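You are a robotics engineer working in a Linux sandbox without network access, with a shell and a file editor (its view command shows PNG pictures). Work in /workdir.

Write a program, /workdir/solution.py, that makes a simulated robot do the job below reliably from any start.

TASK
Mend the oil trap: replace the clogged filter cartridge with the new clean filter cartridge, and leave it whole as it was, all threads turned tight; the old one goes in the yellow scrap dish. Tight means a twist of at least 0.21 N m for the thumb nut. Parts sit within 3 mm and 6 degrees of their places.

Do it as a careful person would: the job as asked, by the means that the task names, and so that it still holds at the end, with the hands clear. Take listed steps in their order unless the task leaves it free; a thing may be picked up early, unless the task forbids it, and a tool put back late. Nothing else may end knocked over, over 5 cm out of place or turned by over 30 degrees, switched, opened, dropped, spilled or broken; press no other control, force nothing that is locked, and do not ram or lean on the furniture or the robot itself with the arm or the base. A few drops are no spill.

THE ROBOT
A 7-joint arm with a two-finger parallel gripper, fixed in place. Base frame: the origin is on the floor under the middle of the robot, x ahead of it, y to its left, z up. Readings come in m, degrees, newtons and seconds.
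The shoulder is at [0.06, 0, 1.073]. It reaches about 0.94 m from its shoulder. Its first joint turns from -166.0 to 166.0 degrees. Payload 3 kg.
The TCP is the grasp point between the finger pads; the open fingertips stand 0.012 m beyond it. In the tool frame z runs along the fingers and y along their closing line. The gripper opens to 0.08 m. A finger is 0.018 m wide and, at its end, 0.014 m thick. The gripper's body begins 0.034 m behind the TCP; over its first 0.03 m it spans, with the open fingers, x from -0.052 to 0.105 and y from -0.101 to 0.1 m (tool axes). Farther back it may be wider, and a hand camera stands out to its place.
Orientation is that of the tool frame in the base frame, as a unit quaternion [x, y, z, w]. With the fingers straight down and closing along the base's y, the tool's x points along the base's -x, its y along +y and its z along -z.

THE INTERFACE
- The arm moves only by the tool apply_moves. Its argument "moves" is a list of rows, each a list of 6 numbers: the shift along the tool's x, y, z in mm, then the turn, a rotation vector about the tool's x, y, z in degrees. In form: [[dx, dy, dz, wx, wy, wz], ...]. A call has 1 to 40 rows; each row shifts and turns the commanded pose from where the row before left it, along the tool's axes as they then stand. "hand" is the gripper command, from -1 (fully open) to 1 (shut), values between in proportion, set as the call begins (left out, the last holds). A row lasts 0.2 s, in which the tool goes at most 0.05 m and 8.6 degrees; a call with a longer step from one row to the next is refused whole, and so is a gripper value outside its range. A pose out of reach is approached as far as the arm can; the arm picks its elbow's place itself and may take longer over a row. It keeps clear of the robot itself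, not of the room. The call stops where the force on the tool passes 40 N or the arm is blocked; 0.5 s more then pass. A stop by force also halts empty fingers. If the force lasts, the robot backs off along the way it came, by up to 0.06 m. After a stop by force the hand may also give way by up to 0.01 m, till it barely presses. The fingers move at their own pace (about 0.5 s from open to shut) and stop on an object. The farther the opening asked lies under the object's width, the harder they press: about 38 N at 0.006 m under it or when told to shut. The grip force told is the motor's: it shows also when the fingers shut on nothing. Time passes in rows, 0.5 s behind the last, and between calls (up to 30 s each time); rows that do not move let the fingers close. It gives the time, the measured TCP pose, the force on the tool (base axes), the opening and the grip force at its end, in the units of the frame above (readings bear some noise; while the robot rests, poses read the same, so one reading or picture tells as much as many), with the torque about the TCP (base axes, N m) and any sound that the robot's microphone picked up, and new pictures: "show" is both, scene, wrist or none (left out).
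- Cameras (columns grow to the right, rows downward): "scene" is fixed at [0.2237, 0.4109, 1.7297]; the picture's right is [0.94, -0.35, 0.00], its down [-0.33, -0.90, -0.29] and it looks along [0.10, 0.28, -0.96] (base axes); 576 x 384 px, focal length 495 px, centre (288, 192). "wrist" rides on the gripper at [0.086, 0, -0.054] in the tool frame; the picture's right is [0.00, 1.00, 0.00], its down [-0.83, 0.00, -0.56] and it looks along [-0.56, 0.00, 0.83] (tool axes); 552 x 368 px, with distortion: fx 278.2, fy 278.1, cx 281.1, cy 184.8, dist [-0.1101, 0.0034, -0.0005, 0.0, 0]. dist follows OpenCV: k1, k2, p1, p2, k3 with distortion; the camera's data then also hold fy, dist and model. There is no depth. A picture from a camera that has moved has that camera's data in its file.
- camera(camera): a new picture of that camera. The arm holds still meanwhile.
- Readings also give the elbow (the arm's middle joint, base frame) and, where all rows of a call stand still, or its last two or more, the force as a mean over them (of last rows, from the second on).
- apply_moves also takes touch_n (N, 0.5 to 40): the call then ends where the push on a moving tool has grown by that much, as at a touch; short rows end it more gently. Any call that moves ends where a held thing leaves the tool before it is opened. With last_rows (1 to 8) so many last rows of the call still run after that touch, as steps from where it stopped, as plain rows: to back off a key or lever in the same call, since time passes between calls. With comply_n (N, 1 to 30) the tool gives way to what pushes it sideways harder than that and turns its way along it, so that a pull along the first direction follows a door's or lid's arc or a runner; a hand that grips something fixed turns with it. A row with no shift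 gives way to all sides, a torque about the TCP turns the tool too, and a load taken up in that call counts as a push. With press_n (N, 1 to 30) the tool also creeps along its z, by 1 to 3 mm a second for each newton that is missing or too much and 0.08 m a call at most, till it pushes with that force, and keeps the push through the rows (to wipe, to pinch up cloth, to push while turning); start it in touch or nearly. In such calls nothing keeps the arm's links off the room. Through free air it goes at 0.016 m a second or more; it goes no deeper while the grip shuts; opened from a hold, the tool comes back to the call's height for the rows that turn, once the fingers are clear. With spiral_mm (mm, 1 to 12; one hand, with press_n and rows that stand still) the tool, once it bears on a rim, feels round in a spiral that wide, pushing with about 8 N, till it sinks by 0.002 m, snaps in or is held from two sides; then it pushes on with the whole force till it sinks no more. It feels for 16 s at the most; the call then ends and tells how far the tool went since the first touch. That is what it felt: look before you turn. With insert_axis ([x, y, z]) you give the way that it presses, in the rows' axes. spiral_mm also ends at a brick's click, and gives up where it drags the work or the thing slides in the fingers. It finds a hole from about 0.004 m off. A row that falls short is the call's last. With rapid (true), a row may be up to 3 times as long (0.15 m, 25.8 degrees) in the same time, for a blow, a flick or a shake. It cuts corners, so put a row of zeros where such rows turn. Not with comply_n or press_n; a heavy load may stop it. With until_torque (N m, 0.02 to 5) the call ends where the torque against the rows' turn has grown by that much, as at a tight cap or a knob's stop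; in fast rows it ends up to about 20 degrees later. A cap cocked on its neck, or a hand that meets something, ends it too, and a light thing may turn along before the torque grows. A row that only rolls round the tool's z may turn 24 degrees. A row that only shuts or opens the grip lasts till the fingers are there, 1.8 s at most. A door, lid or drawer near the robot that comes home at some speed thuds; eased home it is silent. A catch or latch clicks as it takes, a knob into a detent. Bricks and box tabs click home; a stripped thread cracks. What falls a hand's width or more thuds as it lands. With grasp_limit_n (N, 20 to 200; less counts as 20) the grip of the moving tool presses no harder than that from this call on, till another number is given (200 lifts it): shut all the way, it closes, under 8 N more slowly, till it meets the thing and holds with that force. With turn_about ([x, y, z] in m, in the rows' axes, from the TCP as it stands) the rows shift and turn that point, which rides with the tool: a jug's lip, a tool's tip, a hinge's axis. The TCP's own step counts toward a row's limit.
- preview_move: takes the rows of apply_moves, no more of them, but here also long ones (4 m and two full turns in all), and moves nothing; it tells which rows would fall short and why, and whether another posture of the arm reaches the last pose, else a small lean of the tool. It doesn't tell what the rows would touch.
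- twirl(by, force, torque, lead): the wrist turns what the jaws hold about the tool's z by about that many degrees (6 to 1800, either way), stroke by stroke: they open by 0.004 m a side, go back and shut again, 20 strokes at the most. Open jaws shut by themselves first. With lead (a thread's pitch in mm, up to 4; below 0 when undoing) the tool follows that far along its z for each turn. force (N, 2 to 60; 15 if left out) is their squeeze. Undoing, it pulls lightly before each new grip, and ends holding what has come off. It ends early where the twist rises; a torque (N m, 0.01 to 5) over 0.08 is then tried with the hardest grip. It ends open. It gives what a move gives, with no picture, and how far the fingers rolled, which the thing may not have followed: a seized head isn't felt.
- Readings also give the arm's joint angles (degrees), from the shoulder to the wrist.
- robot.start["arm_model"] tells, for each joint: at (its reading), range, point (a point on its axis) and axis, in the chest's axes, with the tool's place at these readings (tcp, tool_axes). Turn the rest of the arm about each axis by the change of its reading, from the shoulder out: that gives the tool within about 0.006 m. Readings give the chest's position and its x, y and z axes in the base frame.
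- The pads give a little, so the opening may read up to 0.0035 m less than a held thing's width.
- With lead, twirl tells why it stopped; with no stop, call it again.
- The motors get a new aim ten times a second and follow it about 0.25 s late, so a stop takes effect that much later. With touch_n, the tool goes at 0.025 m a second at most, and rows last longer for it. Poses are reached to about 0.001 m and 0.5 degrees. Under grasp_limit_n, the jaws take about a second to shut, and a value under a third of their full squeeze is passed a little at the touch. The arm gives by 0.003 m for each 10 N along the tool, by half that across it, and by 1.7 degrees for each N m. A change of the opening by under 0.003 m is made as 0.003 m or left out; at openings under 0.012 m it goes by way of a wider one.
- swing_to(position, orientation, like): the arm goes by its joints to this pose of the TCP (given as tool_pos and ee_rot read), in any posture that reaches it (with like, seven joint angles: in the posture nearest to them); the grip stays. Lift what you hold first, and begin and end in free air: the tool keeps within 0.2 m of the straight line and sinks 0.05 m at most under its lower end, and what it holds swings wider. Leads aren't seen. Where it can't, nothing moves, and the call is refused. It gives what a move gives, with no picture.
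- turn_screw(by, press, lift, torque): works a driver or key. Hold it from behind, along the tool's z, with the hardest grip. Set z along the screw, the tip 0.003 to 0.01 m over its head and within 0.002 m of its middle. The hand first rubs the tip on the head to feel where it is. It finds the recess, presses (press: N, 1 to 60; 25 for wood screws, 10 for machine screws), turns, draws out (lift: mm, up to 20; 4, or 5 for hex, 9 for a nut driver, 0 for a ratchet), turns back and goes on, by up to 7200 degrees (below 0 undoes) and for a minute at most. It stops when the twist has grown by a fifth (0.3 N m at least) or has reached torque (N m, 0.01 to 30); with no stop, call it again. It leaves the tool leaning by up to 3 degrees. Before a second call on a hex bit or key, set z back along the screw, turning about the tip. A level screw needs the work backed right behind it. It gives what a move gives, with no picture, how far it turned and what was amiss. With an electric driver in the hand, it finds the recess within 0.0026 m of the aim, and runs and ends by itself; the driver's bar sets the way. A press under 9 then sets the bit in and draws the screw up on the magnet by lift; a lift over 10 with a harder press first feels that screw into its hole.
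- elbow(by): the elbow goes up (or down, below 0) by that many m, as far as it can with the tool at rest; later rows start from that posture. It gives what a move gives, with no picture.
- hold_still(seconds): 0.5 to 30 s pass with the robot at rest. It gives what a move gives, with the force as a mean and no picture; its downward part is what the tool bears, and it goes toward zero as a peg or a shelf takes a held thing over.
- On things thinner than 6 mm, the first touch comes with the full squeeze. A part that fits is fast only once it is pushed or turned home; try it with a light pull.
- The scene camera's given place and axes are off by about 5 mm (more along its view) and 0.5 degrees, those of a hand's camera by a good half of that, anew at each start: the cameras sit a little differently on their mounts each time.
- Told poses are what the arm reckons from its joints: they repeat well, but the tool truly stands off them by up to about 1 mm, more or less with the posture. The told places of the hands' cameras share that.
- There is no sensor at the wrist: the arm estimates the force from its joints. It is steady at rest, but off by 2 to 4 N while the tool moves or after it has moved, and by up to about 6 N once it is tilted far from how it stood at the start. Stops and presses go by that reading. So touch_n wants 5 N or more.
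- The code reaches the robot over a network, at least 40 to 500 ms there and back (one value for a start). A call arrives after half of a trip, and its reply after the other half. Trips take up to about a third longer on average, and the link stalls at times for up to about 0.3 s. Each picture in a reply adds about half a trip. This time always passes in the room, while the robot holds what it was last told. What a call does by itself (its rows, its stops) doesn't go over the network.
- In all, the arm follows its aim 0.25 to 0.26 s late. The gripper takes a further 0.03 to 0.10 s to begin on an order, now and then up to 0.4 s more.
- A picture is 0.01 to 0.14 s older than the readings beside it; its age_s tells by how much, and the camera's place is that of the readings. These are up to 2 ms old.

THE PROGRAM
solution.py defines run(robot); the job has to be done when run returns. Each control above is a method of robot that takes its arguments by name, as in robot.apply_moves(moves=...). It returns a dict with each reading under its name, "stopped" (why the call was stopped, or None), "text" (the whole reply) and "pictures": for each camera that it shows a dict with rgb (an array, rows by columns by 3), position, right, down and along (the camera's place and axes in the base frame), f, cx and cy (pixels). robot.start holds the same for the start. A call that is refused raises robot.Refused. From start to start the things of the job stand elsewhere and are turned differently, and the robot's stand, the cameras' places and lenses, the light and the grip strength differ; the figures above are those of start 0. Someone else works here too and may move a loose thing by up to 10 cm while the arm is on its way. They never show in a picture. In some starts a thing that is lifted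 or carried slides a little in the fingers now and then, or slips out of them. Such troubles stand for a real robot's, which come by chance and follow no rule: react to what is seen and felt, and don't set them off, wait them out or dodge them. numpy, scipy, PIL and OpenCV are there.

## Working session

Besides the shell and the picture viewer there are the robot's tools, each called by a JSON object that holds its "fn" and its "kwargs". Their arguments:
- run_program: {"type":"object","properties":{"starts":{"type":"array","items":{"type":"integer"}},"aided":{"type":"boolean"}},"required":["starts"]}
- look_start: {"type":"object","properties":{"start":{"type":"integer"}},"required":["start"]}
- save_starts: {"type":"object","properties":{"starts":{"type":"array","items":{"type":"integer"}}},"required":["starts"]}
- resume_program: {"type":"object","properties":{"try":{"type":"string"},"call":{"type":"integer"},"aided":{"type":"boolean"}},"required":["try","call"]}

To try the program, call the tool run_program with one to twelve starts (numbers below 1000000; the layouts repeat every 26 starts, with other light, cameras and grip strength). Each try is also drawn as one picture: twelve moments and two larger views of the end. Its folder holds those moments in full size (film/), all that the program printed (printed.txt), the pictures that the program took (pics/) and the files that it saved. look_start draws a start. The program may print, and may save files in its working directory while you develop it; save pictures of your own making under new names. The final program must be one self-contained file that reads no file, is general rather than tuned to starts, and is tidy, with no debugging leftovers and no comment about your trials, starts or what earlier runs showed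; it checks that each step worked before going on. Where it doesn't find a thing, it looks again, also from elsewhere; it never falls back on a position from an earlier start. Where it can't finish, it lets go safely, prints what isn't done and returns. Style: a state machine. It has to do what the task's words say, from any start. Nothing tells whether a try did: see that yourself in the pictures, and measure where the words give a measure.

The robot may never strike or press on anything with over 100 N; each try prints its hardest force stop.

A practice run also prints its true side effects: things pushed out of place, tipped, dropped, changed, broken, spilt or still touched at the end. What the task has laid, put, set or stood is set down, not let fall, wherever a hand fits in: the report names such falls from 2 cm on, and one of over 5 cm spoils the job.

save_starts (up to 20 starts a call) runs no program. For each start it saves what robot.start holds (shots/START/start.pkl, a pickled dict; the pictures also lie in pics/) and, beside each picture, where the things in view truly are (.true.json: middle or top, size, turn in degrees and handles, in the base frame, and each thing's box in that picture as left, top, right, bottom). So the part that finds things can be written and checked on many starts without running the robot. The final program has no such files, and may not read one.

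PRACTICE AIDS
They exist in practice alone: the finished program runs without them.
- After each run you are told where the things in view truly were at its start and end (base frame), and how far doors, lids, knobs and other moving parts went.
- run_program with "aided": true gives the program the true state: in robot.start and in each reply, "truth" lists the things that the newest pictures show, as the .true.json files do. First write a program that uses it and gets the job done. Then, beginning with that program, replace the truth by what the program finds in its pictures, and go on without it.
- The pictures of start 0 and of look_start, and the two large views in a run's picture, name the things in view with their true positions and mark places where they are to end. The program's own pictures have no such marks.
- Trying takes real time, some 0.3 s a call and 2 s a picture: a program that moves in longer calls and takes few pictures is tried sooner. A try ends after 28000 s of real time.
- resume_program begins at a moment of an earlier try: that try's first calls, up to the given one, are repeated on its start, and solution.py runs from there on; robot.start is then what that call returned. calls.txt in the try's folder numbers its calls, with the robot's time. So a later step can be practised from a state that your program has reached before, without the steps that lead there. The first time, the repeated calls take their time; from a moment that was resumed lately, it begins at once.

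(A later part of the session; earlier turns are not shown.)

View /tmp/z.png

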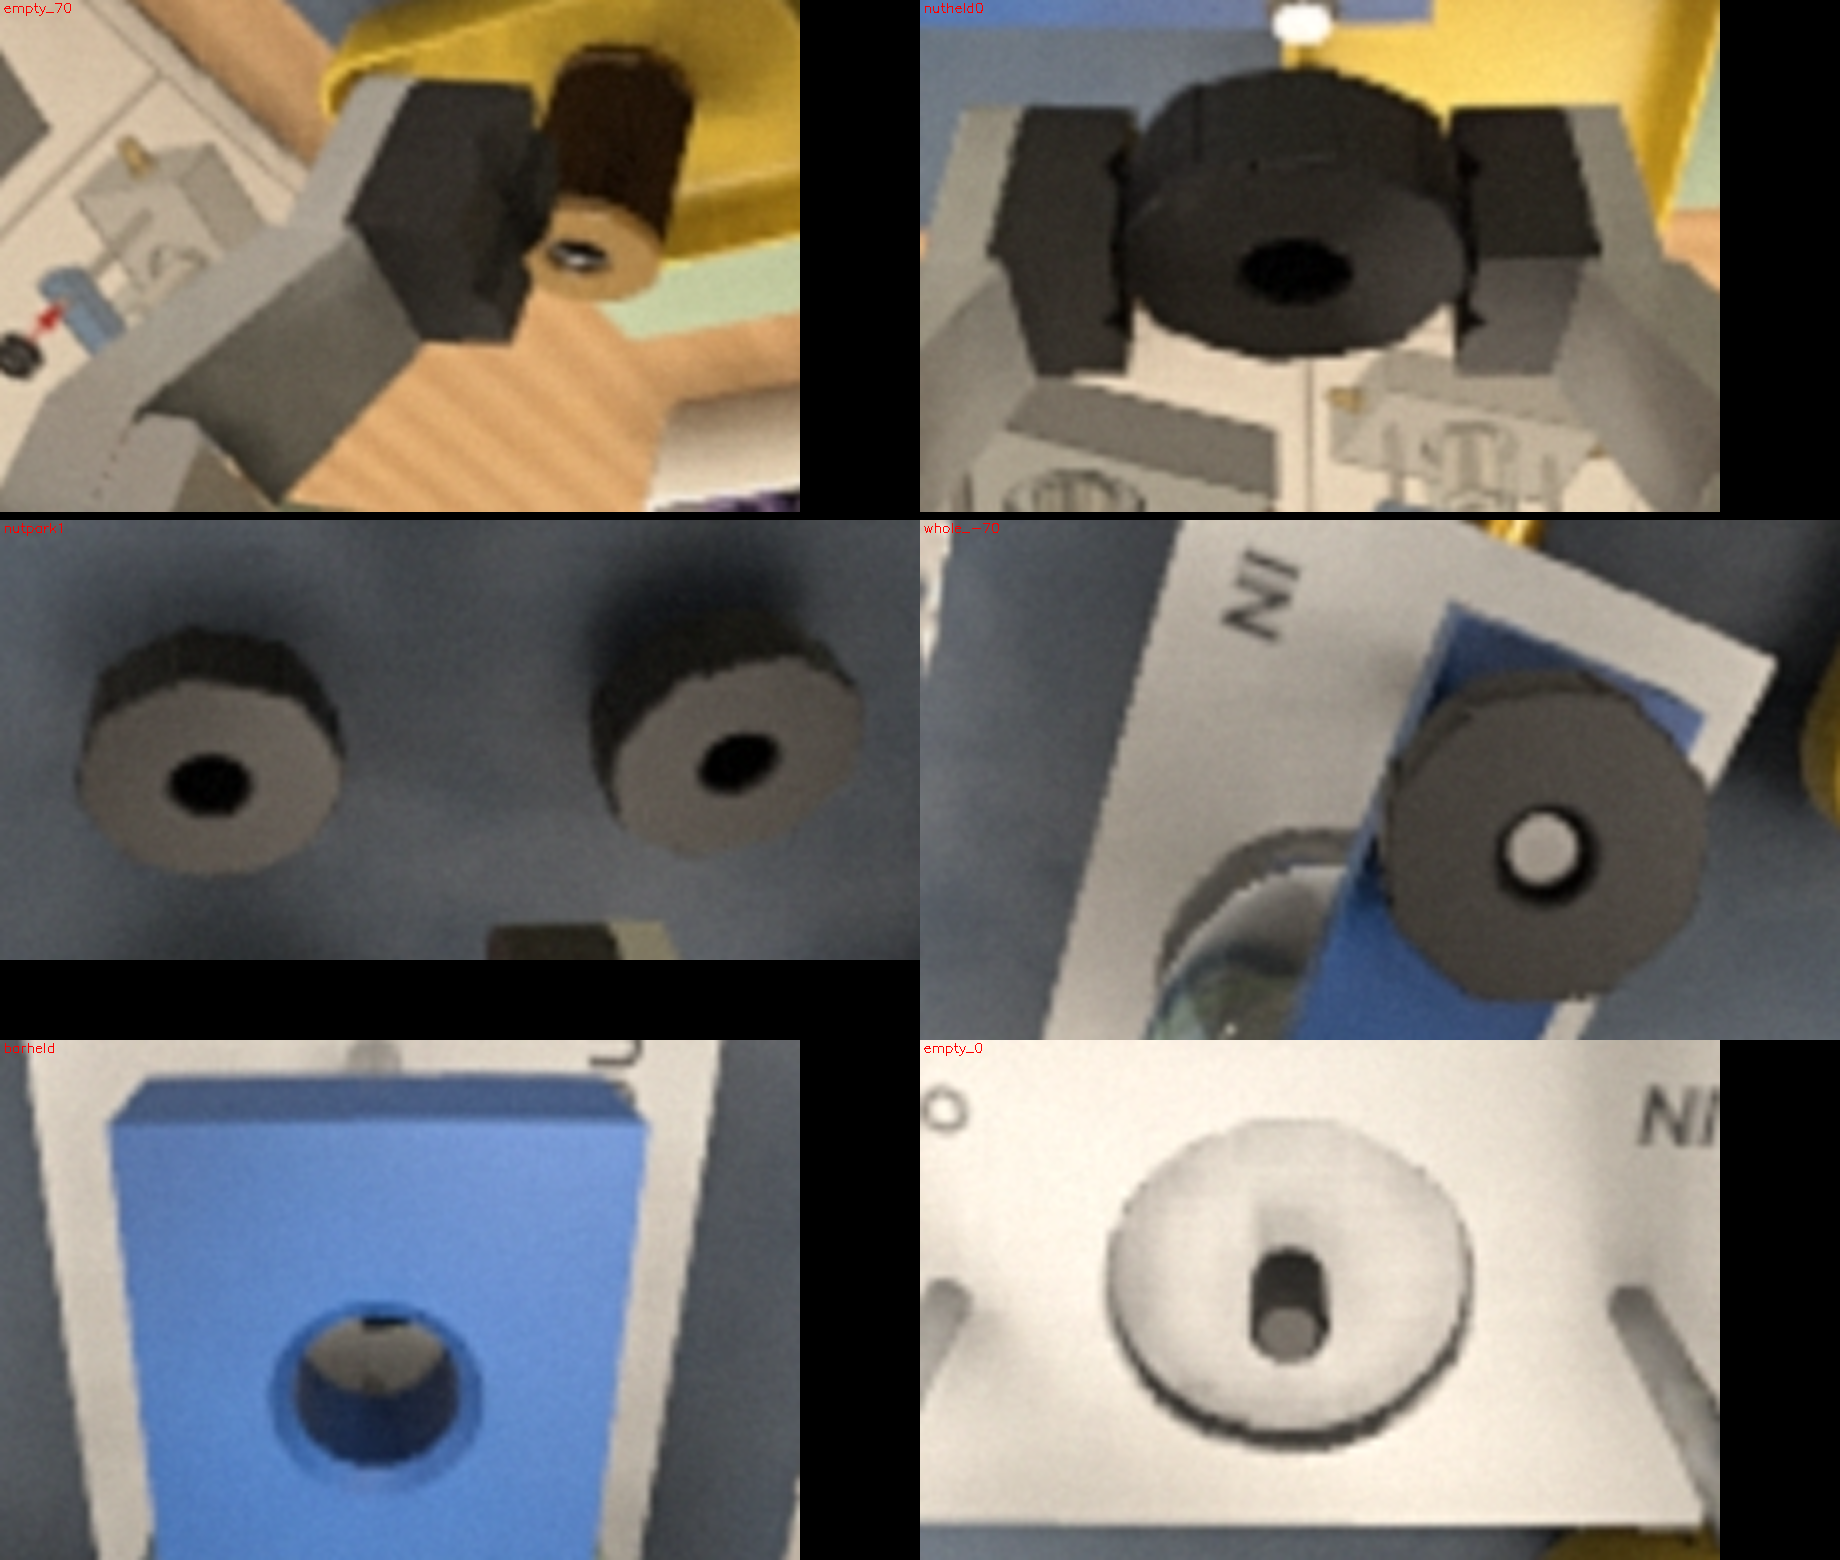

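```bash
cd /workdir && cat dev/lib.py && ls runs dev
```

```text
import numpy as np, pickle, cv2, time
from scipy.spatial.transform import Rotation as Rot
np.set_printoptions(precision=4, suppress=True, linewidth=160)
UP=np.array([0,0,1.])
def rot(axis,d): return Rot.from_euler(axis,d,degrees=True).as_matrix()
def wrap(a,period=360.): return (a+period/2)%period-period/2
def tool_axes(h,pitch=0.):
    "h: way the camera looks; pitch>0 raises the camera"
    return rot('z',h)@np.diag([-1.,1,-1])@rot('y',pitch)
class Arm:
    def __init__(s,robot):
        s.r=robot; s.last=robot.start; s.note(robot.start); s.sh=np.array([0.06,0,1.073]); s.sync()
    def sync(s): s.c=(s.p,s.h,s.pitch); s.cR=s.R
    def note(s,o):
        if 'tool_pos' in o: s.last=o; open('log.txt','a').write(o['text'].replace('\n',' | ')+'\n')
        if 'truth' in o: s.rawtruth=o['truth']
        return o
    @property
    def p(s): return np.array(s.last['tool_pos'])
    @property
    def R(s): return Rot.from_quat(s.last['ee_rot']).as_matrix()
    def az(s,p): return np.degrees(np.arctan2(p[1]-s.sh[1],p[0]-s.sh[0]))
    @property
    def h(s):
        y=s.R[:,1]; h=np.degrees(np.arctan2(-y[0],y[1]))
        guess=s.az(s.p)-s.last['joint angles'][6]
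        return guess+wrap(h-guess)
    @property
    def pitch(s):
        R=tool_axes(s.h).T@s.R
        return np.degrees(np.arctan2(R[0,2],R[2,2]))
    def rows(s,p,h,pitch,step=0.04,astep=8):
        (p0,h0,t0),R=s.c,s.cR
        n=max(1,int(np.ceil(max(np.linalg.norm(p-p0)/step,np.hypot(h-h0,pitch-t0)/astep))))
        out=[]
        for i in range(1,n+1):
            R1=tool_axes(h0+(h-h0)*i/n,t0+(pitch-t0)*i/n)
            out.append([float(x) for x in (*(R.T@(p-p0)/n*1000),*Rot.from_matrix(R.T@R1).as_rotvec(degrees=True))])
            R=R1
        return out
    def go(s,p,h=None,pitch=0.,step=0.04,astep=7.5,still=0,**kw):
        h=s.c[1] if h is None else h; p=np.array(p,float)
        rows=s.rows(p,h,pitch,step,astep)
        if 'hand' in kw: rows=[[0]*6]+rows
        rows+=[[0]*6]*still
        while rows:
            o=s.note(s.r.apply_moves(moves=rows[:40],**kw)); rows=rows[40:]
            if o['stopped']: break
        s.c=(p,h,pitch); s.cR=tool_axes(h,pitch)
        if o['stopped'] or 'press_n' in kw: s.sync()
        elif 'touch_n' not in kw and np.linalg.norm(s.last['wrist_force'])<3 and np.linalg.norm(s.p-p)>0.0016 and np.linalg.norm(s.p-p)<0.008 and not kw.get('grasp_limit_n'):
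            s.c=(s.p,h,pitch); return s.go(p,h,pitch)
        if not kw and (o['stopped'] or np.linalg.norm(s.p-p)>0.005): raise RuntimeError(o['text'])
        return o
    def up(s,dz,**kw): return s.go(s.c[0]+[0,0,dz],s.c[1],s.c[2],**kw)
    def to_z(s,z,**kw): return s.up(z-s.c[0][2],**kw)
    def err(s,p,h,pitch=0):
        return np.r_[(s.p-p)*1000, Rot.from_matrix(s.R@tool_axes(h,pitch).T).as_rotvec(degrees=True)].round(2)
    def cmd(s,w): return float(np.clip(1-w/0.04,-1,1))
    def hand(s,w,n=1,**kw):
        return s.note(s.r.apply_moves(moves=[[0]*6]*n,hand=s.cmd(w),**kw))
    def pic(s,cam='wrist',name=None):
        o=s.note(s.r.camera(camera=cam)); P=o['pictures'][cam]
        if name: pickle.dump(dict(P,tool_pos=s.p,R=s.R,truth=o.get('truth'),width=s.last['width']),open(name+'.pkl','wb'))
        return P
    def show(s,tag='',q=False):
        o=s.last
        print(tag,'t',o['time_s'],'p',s.p,'h %.1f'%s.h,'F',o['wrist_force'],'M',o['moment'],'w',o['width'],'g',o['grip_force'],o['joint angles'] if q else '',(o['stopped'] or '')[:70])
def things(a,name):
    return [t for t in a.rawtruth if t['name']==name]
def tprint(a,*names):
    for t in a.rawtruth:
        if t['name'] in names: print('   T',t['name'],t.get('centre'),'yaw',t.get('yaw'),'tilt',t.get('tilt'),t.get('foot_top_z'))
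def extra(o):
    std=('time_s','tool_pos','ee_rot','wrist_force','moment','width','grip_force','joint angles','elbow','chest position','chest axes',"joints allow a turn about the tool's z of")
    return [l for l in o['text'].split('\n') if l.split(':')[0] not in std]
dev:
__pycache__
last.sh
lg.py
lib.py
mont.py
pk.py

runs:
002_start1
005_start3
006_start3
007_start3
008_start3
009_start3
010_start3
011_start3
012_start3
013_start3
014_start3
015_start3
016_start3
017_start3
```

View /workdir/start0/pics/000_scene.png

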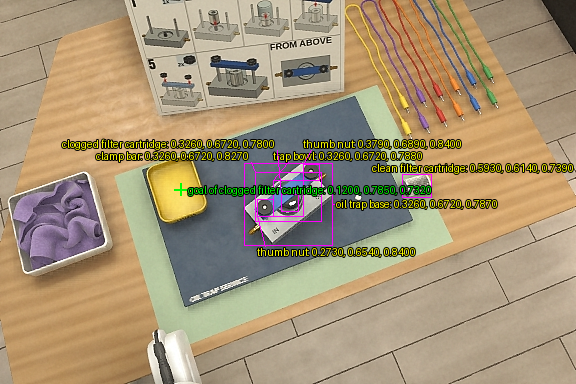

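View /workdir/start0/pics/000_wrist.png

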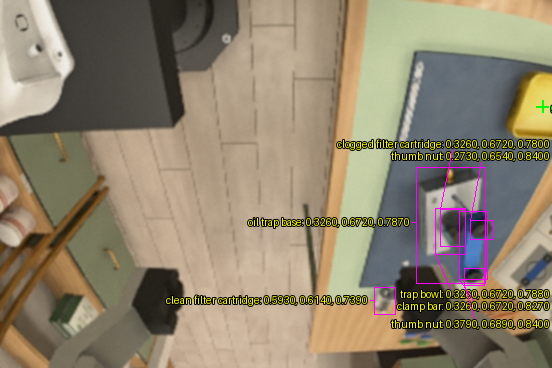

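```bash
cd /workdir && cat dev/pk.py dev/mont.py; ls runs/010_start3/*.pkl runs/005_start3/*.pkl runs/011_start3/*.pkl runs/014_start3/*.pkl | xargs -n1 basename | tr '\n' ' '; python dev/pk.py /tmp/a.png 2 1.6 runs/010_start3 whole_0 whole_70 nonuts_0 bowl_0; cat shots/3/pics/*scene.true.json | head -c 3000
```

```text
import sys,cv2,numpy as np,pickle
# usage: pk.py out cols scale dir names...   (name@x0,y0,x1,y1)
out,cols,sc,d=sys.argv[1],int(sys.argv[2]),float(sys.argv[3]),sys.argv[4]
ims=[]
for f in sys.argv[5:]:
    crop=None
    if '@' in f: f,c=f.split('@'); crop=[int(x) for x in c.split(',')]
    im=pickle.load(open(f'{d}/{f}.pkl','rb'))['rgb'][:,:,::-1].copy()
    if crop: im=im[crop[1]:crop[3],crop[0]:crop[2]]
    im=cv2.resize(im,None,fx=sc,fy=sc,interpolation=cv2.INTER_CUBIC if sc>1 else cv2.INTER_AREA)
    cv2.putText(im,f,(3,12),0,0.45,(0,0,255),1)
    ims.append(im)
H=max(i.shape[0] for i in ims);W=max(i.shape[1] for i in ims)
ims=[np.pad(i,((0,H-i.shape[0]),(0,W-i.shape[1]),(0,0))) for i in ims]
while len(ims)%cols: ims.append(ims[0]*0)
cv2.imwrite(out,np.vstack([np.hstack(ims[i:i+cols]) for i in range(0,len(ims),cols)]))
import sys,cv2,numpy as np,glob
# usage: mont.py out cols scale files...
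out,cols,sc=sys.argv[1],int(sys.argv[2]),float(sys.argv[3])
ims=[]
for f in sys.argv[4:]:
    crop=None
    if '@' in f: f,c=f.split('@'); crop=[int(x) for x in c.split(',')]
    im=cv2.imread(f)
    if crop: im=im[crop[1]:crop[3],crop[0]:crop[2]]
    im=cv2.resize(im,None,fx=sc,fy=sc,interpolation=cv2.INTER_CUBIC if sc>1 else cv2.INTER_AREA)
    cv2.putText(im,f.split('/')[-1][:-4],(3,12),0,0.45,(0,0,255),1)
    ims.append(im)
H=max(i.shape[0] for i in ims);W=max(i.shape[1] for i in ims)
ims=[np.pad(i,((0,H-i.shape[0]),(0,W-i.shape[1]),(0,0))) for i in ims]
while len(ims)%cols: ims.append(ims[0]*0)
cv2.imwrite(out,np.vstack([np.hstack(ims[i:i+cols]) for i in range(0,len(ims),cols)]))
side.pkl v0.pkl v1.pkl v2.pkl v3.pkl bargrip.pkl barheld.pkl barpark_0.pkl bowl_-70.pkl bowl_0.pkl bowl_70.pkl bowlgrip.pkl bowlheld.pkl bowlpark_0.pkl bowlpark_60.pkl dish_0.pkl empty_-70.pkl empty_0.pkl empty_70.pkl nonuts_-70.pkl nonuts_0.pkl nonuts_70.pkl nutheld0.pkl nutheld1.pkl nutpark0.pkl nutpark1.pkl old_-70.pkl old_0.pkl old_70.pkl oldgrip.pkl oldheld.pkl whole_-70.pkl whole_0.pkl whole_70.pkl bowlover.pkl newheld.pkl newin.pkl newover.pkl barover.pkl bowlover.pkl newin.pkl newover.pkl nutover.pkl {"time_s": 0.0, "things": [{"name": "oil trap base", "centre": [0.285, 0.557, 0.787], "size": [0.202, 0.092, 0.117], "yaw": -1.0, "tilt": 0, "foot_top_z": [0.728, 0.845], "box": [227, 187, 322, 285]}, {"name": "clean filter cartridge", "centre": [0.468, 0.573, 0.753], "size": [0.038, 0.038, 0.05], "yaw": 62.0, "tilt": 0, "foot_top_z": [0.728, 0.778], "box": [340, 290, 364, 314]}, {"name": "trap bowl", "centre": [0.285, 0.557, 0.788], "size": [0.058, 0.058, 0.066], "yaw": -1.0, "tilt": 0, "foot_top_z": [0.755, 0.821], "box": [256, 212, 290, 250]}, {"name": "clamp bar", "centre": [0.285,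 0.557, 0.827], "size": [0.142, 0.026, 0.012], "yaw": -1.0, "tilt": 0, "foot_top_z": [0.821, 0.833], "box": [240, 200, 307, 263]}, {"name": "thumb nut", "centre": [0.229, 0.558, 0.84], "size": [0.029, 0.029, 0.015], "yaw": -1.0, "tilt": 0, "foot_top_z": [0.833, 0.848], "box": [241, 191, 260, 210]}, {"name": "thumb nut", "centre": [0.341, 0.556, 0.84], "size": [0.029, 0.029, 0.015], "yaw": -1.0, "tilt": 0, "foot_top_z": [0.833, 0.848], "box": [286, 240, 305, 259]}, {"name": "clogged filter cartridge", "centre": [0.285, 0.557, 0.78], "size": [0.038, 0.038, 0.05], "yaw": -1.0, "tilt": 0, "foot_top_z": [0.755, 0.805], "box": [262, 220, 284, 245]}, {"name": "yellow scrap dish", "top": [0.18, 0.689, 0.732], "size": [0.09, 0.12], "yaw": 2.0}]}
```

View /tmp/a.png

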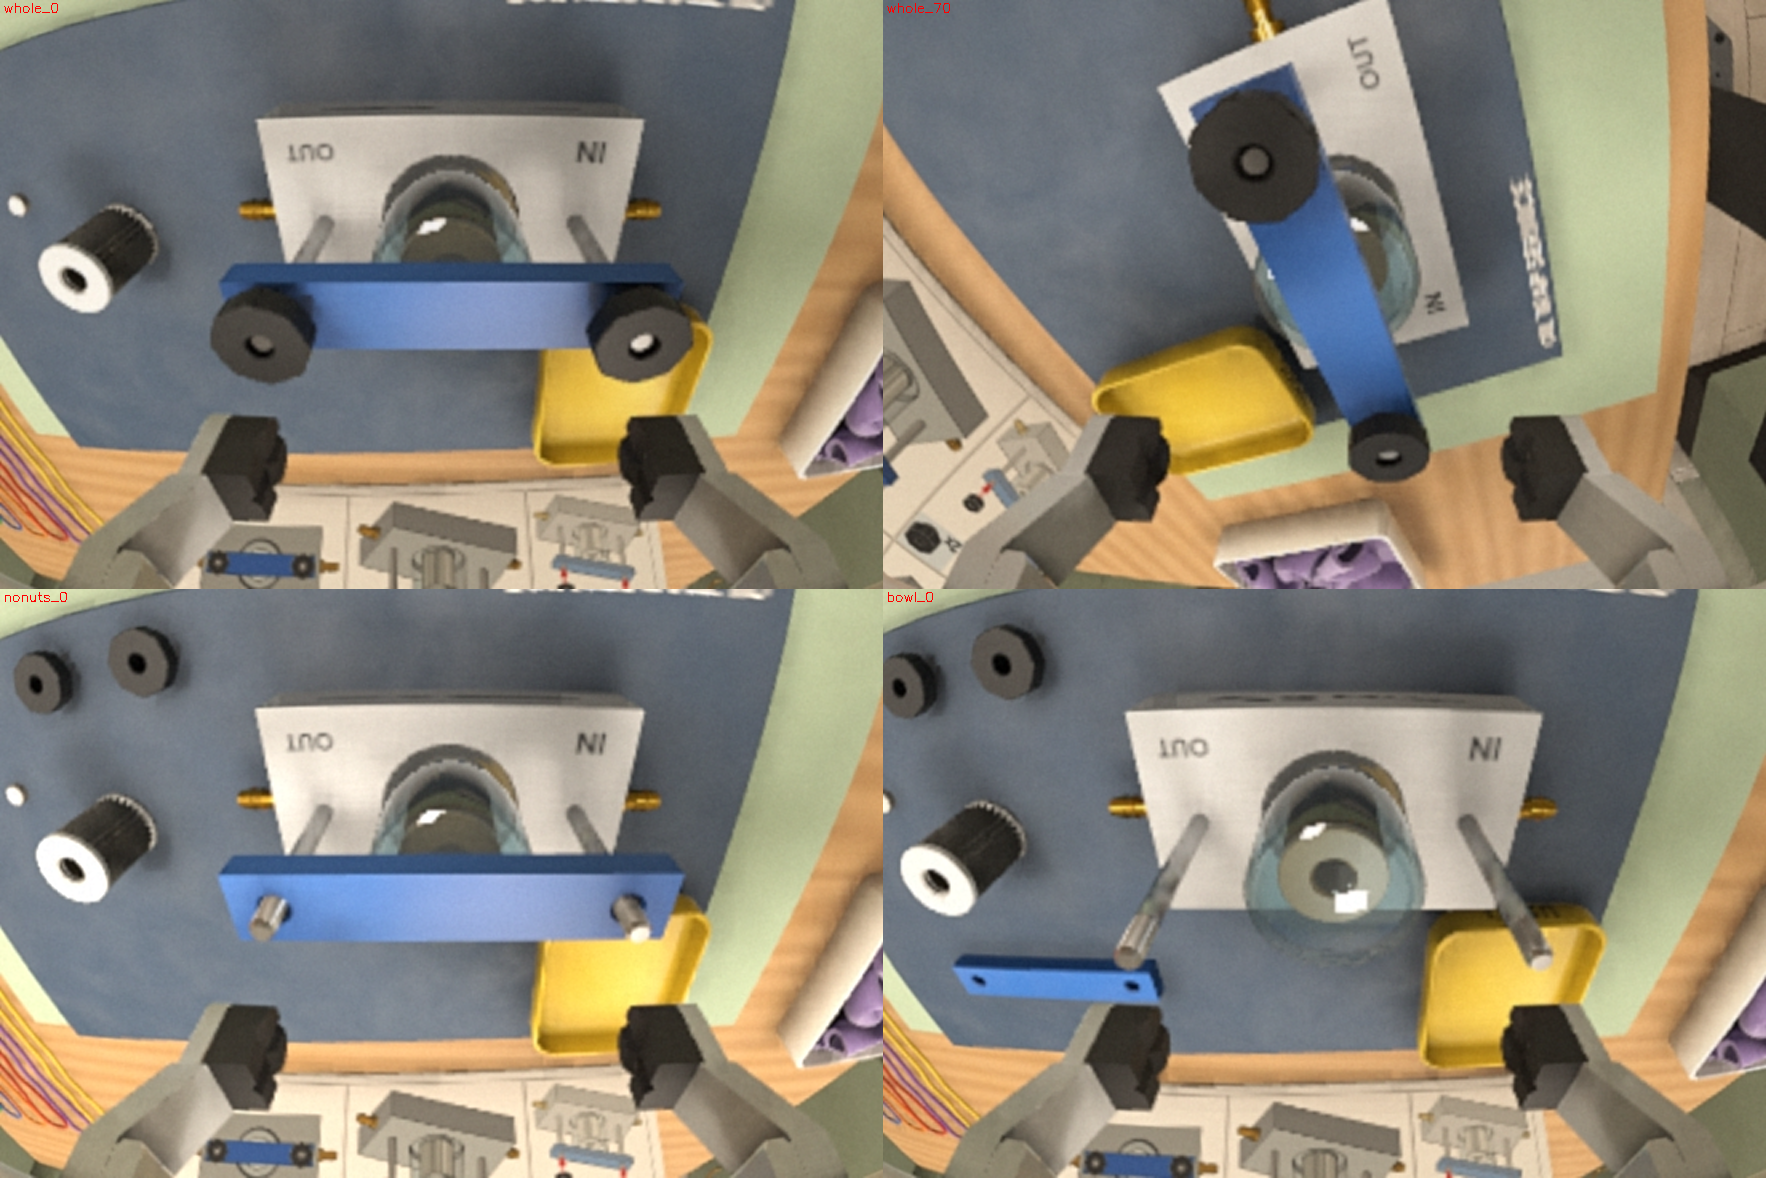

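```bash
cd /workdir && python dev/pk.py /tmp/a.png 3 1.15 runs/010_start3 nutheld0 nutpark0 bargrip barheld bowlgrip bowlheld bowlpark_0 bowlpark_60 old_0 oldheld dish_0 empty_0; python dev/pk.py /tmp/b.png 3 1.15 runs/014_start3 newover newin bowlover barover nutover
```

```text
(no output)
```

View /tmp/a.png

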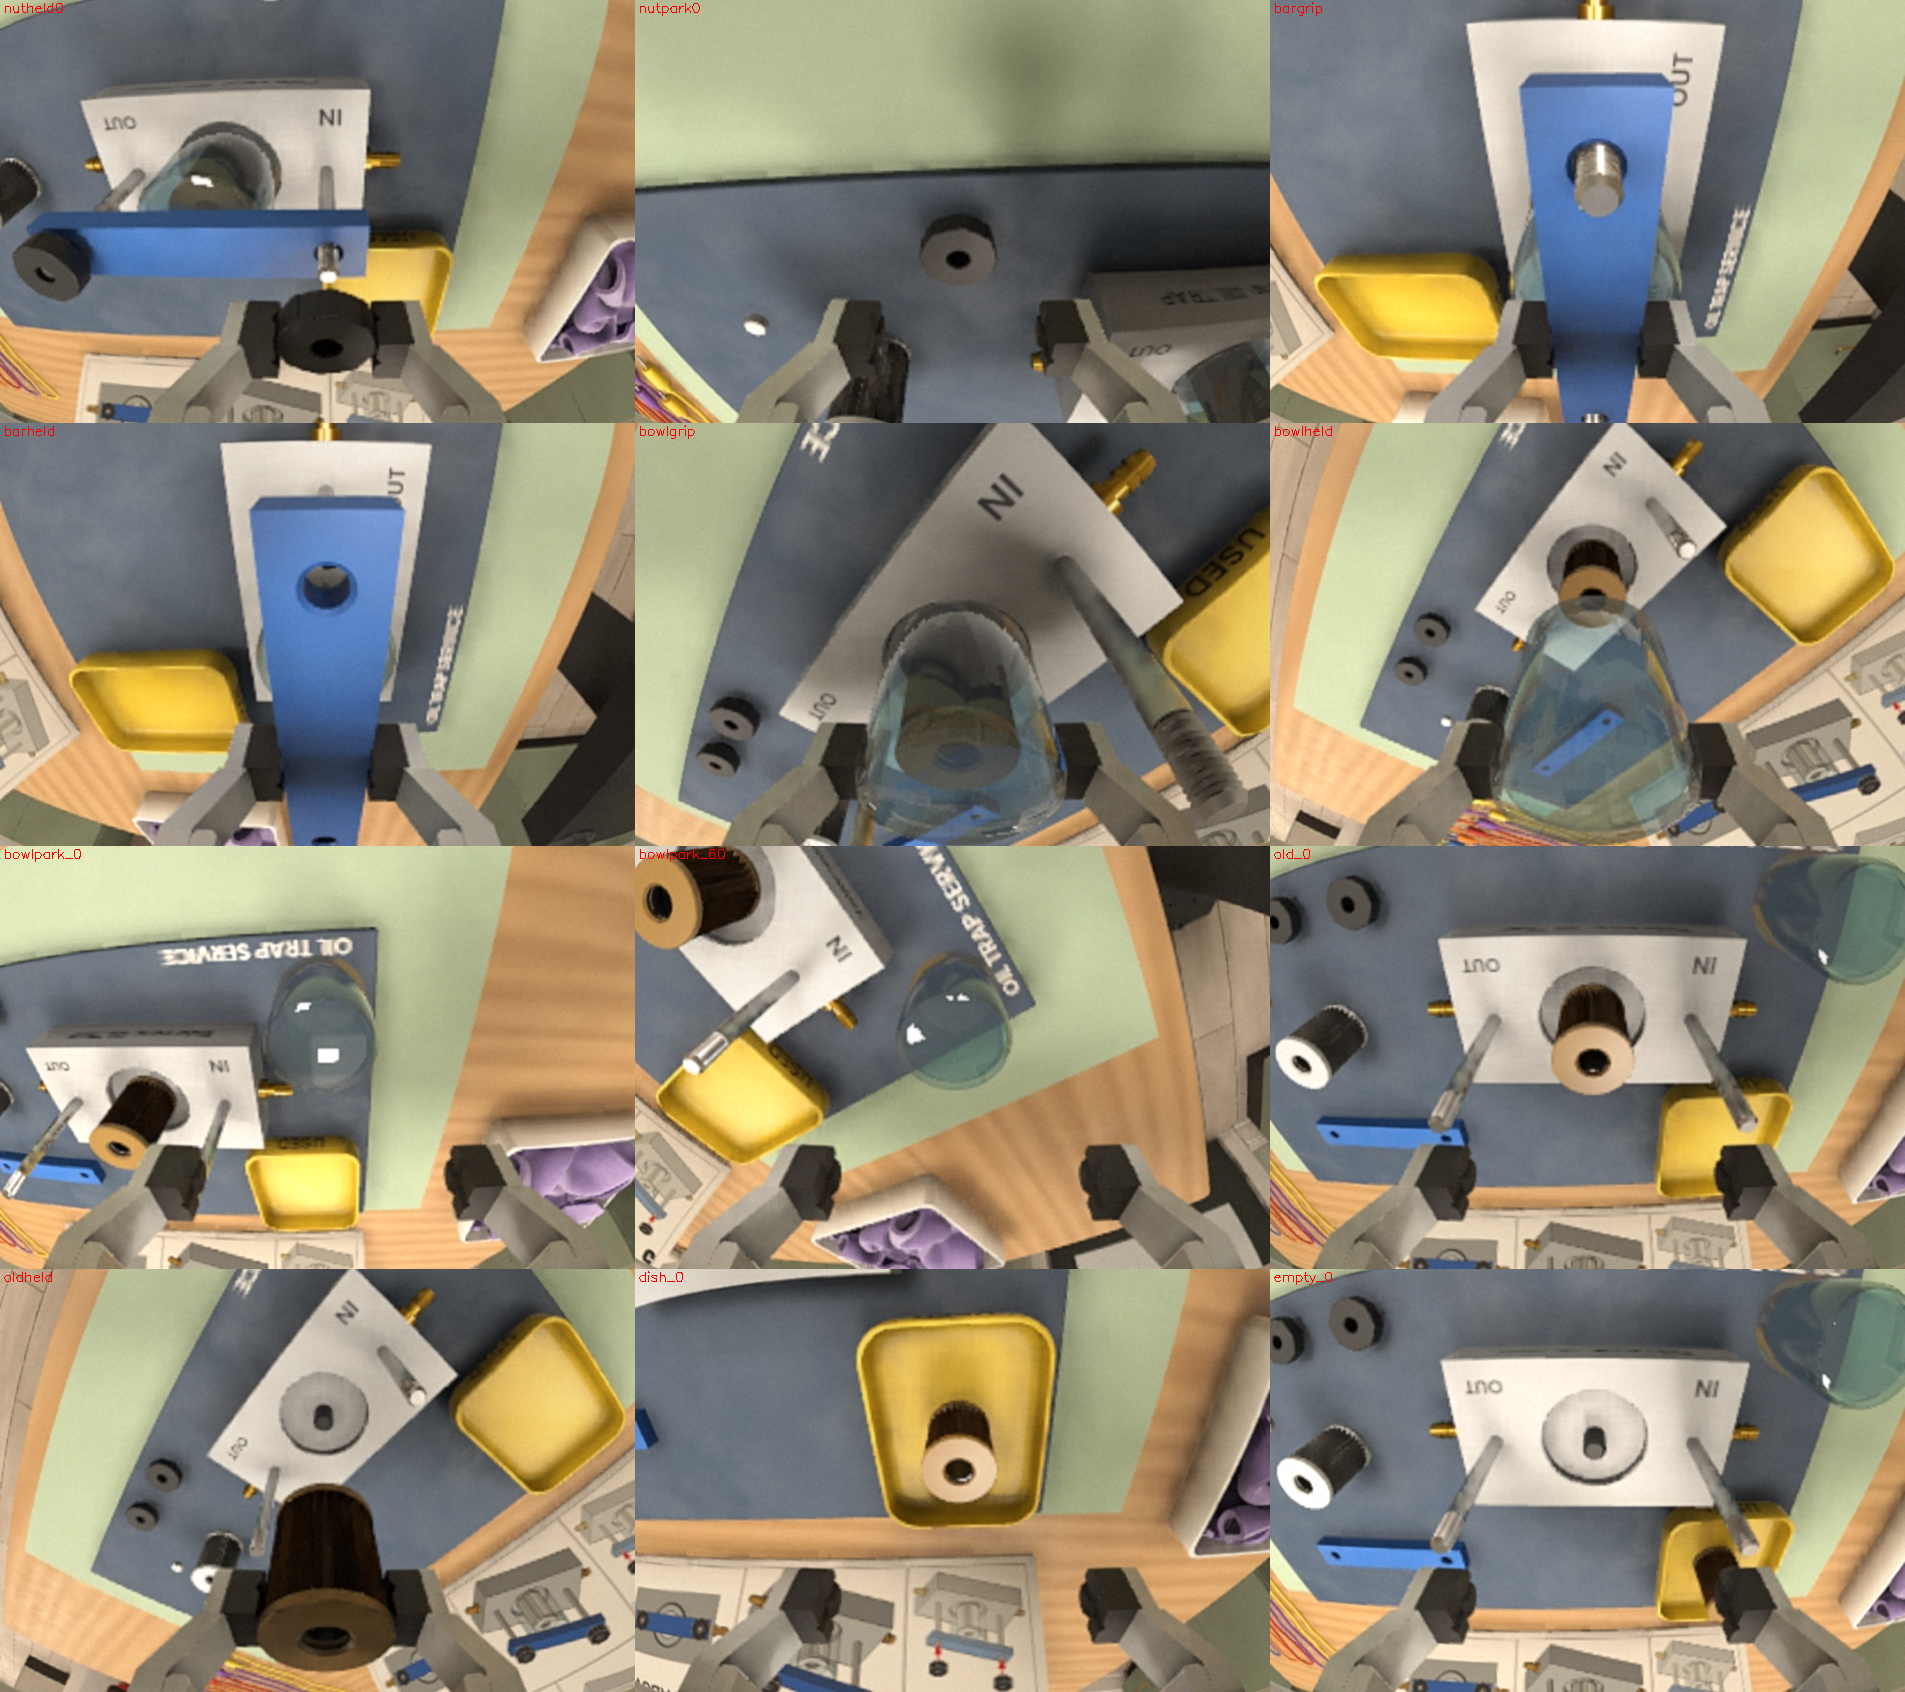

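View /tmp/b.png

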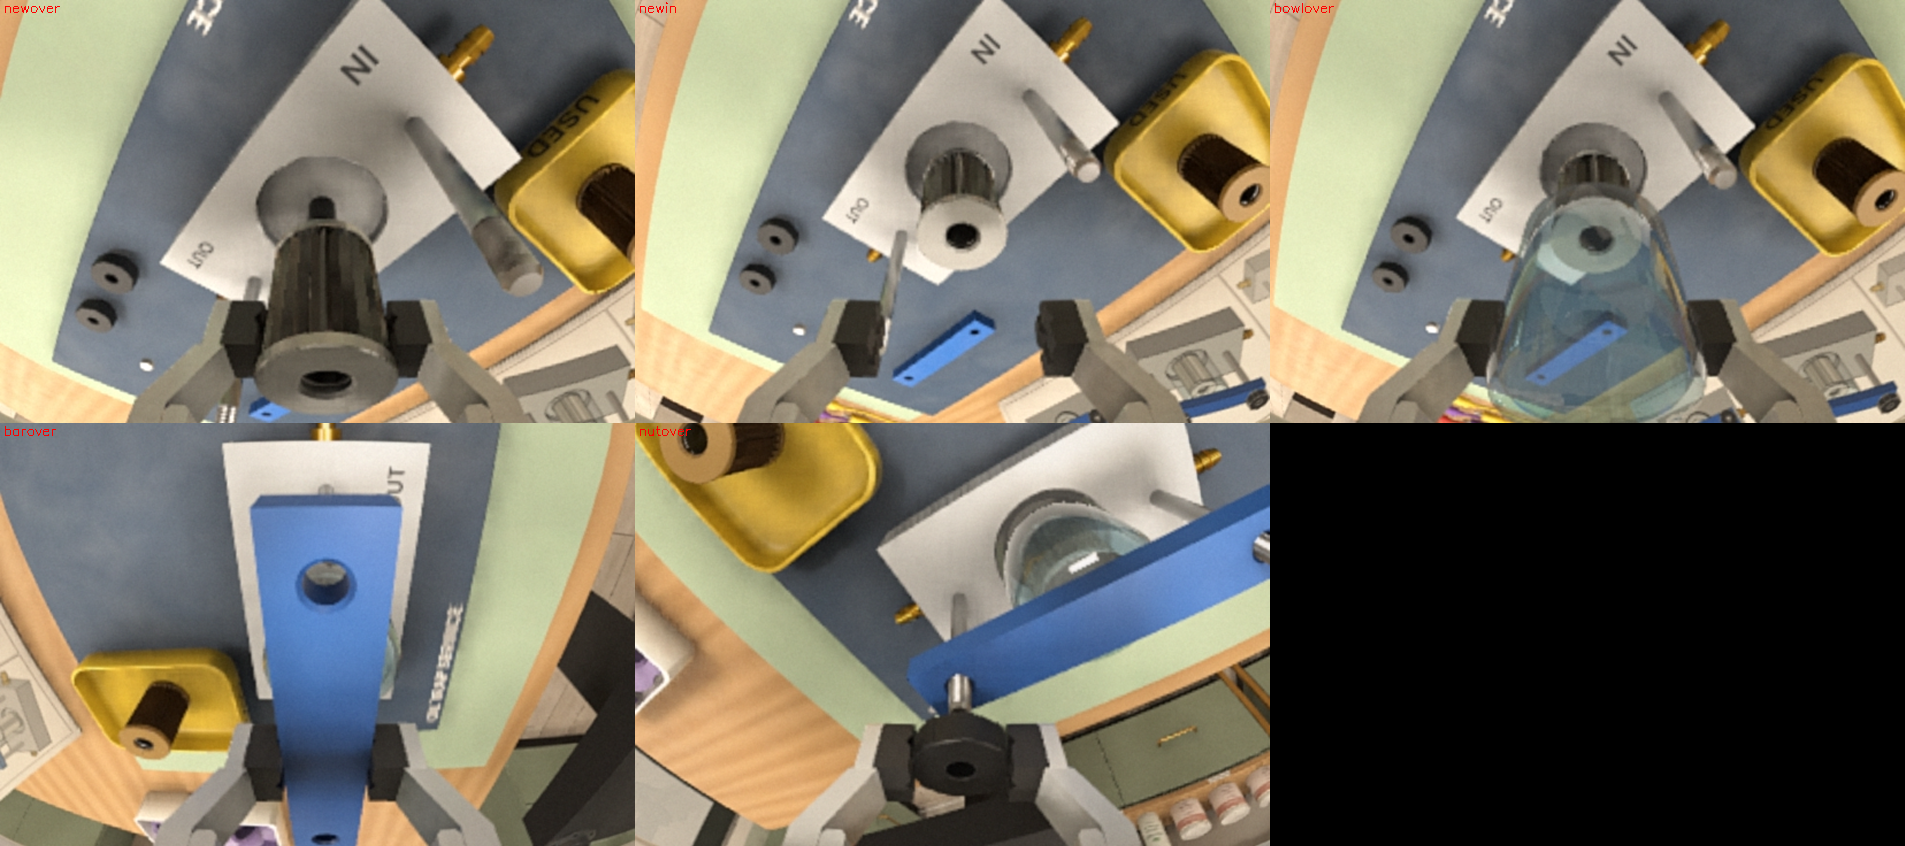

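```bash
cd /workdir && python - <<'E'
import json,glob,pickle,numpy as np,cv2
S=sorted(int(d.split('/')[1]) for d in glob.glob('shots/*'))
sz={}
for s in S:
    T=json.load(open(glob.glob(f'shots/{s}/pics/*scene.true.json')[0]))['things']
    for t in T: sz.setdefault(t['name'],set()).add((tuple(t['size']),tuple(t.get('foot_top_z',t.get('top',[0,0,0])[2:]))))
for k,v in sz.items(): print(k,v)
for part,ss in enumerate([S[:12],S[12:24],S[24:36]]):
    ims=[]
    for s in ss:
        im=pickle.load(open(f'shots/{s}/start.pkl','rb'))['pictures']['scene']['rgb'][:,:,::-1].copy()
        cv2.putText(im,str(s),(3,20),0,0.7,(0,0,255),2); ims.append(im)
    cv2.imwrite(f'/tmp/s{part}.png',np.vstack([np.hstack(ims[i:i+3]) for i in range(0,12,3)]))
E
```

```text
Traceback (most recent call last):
  File "<stdin>", line 6, in <module>
KeyError: 'size'
```

View /tmp/s0.png

```text
The path /tmp/s0.png does not exist. Please provide a valid path.
```

View /tmp/s1.png

```text
The path /tmp/s1.png does not exist. Please provide a valid path.
```

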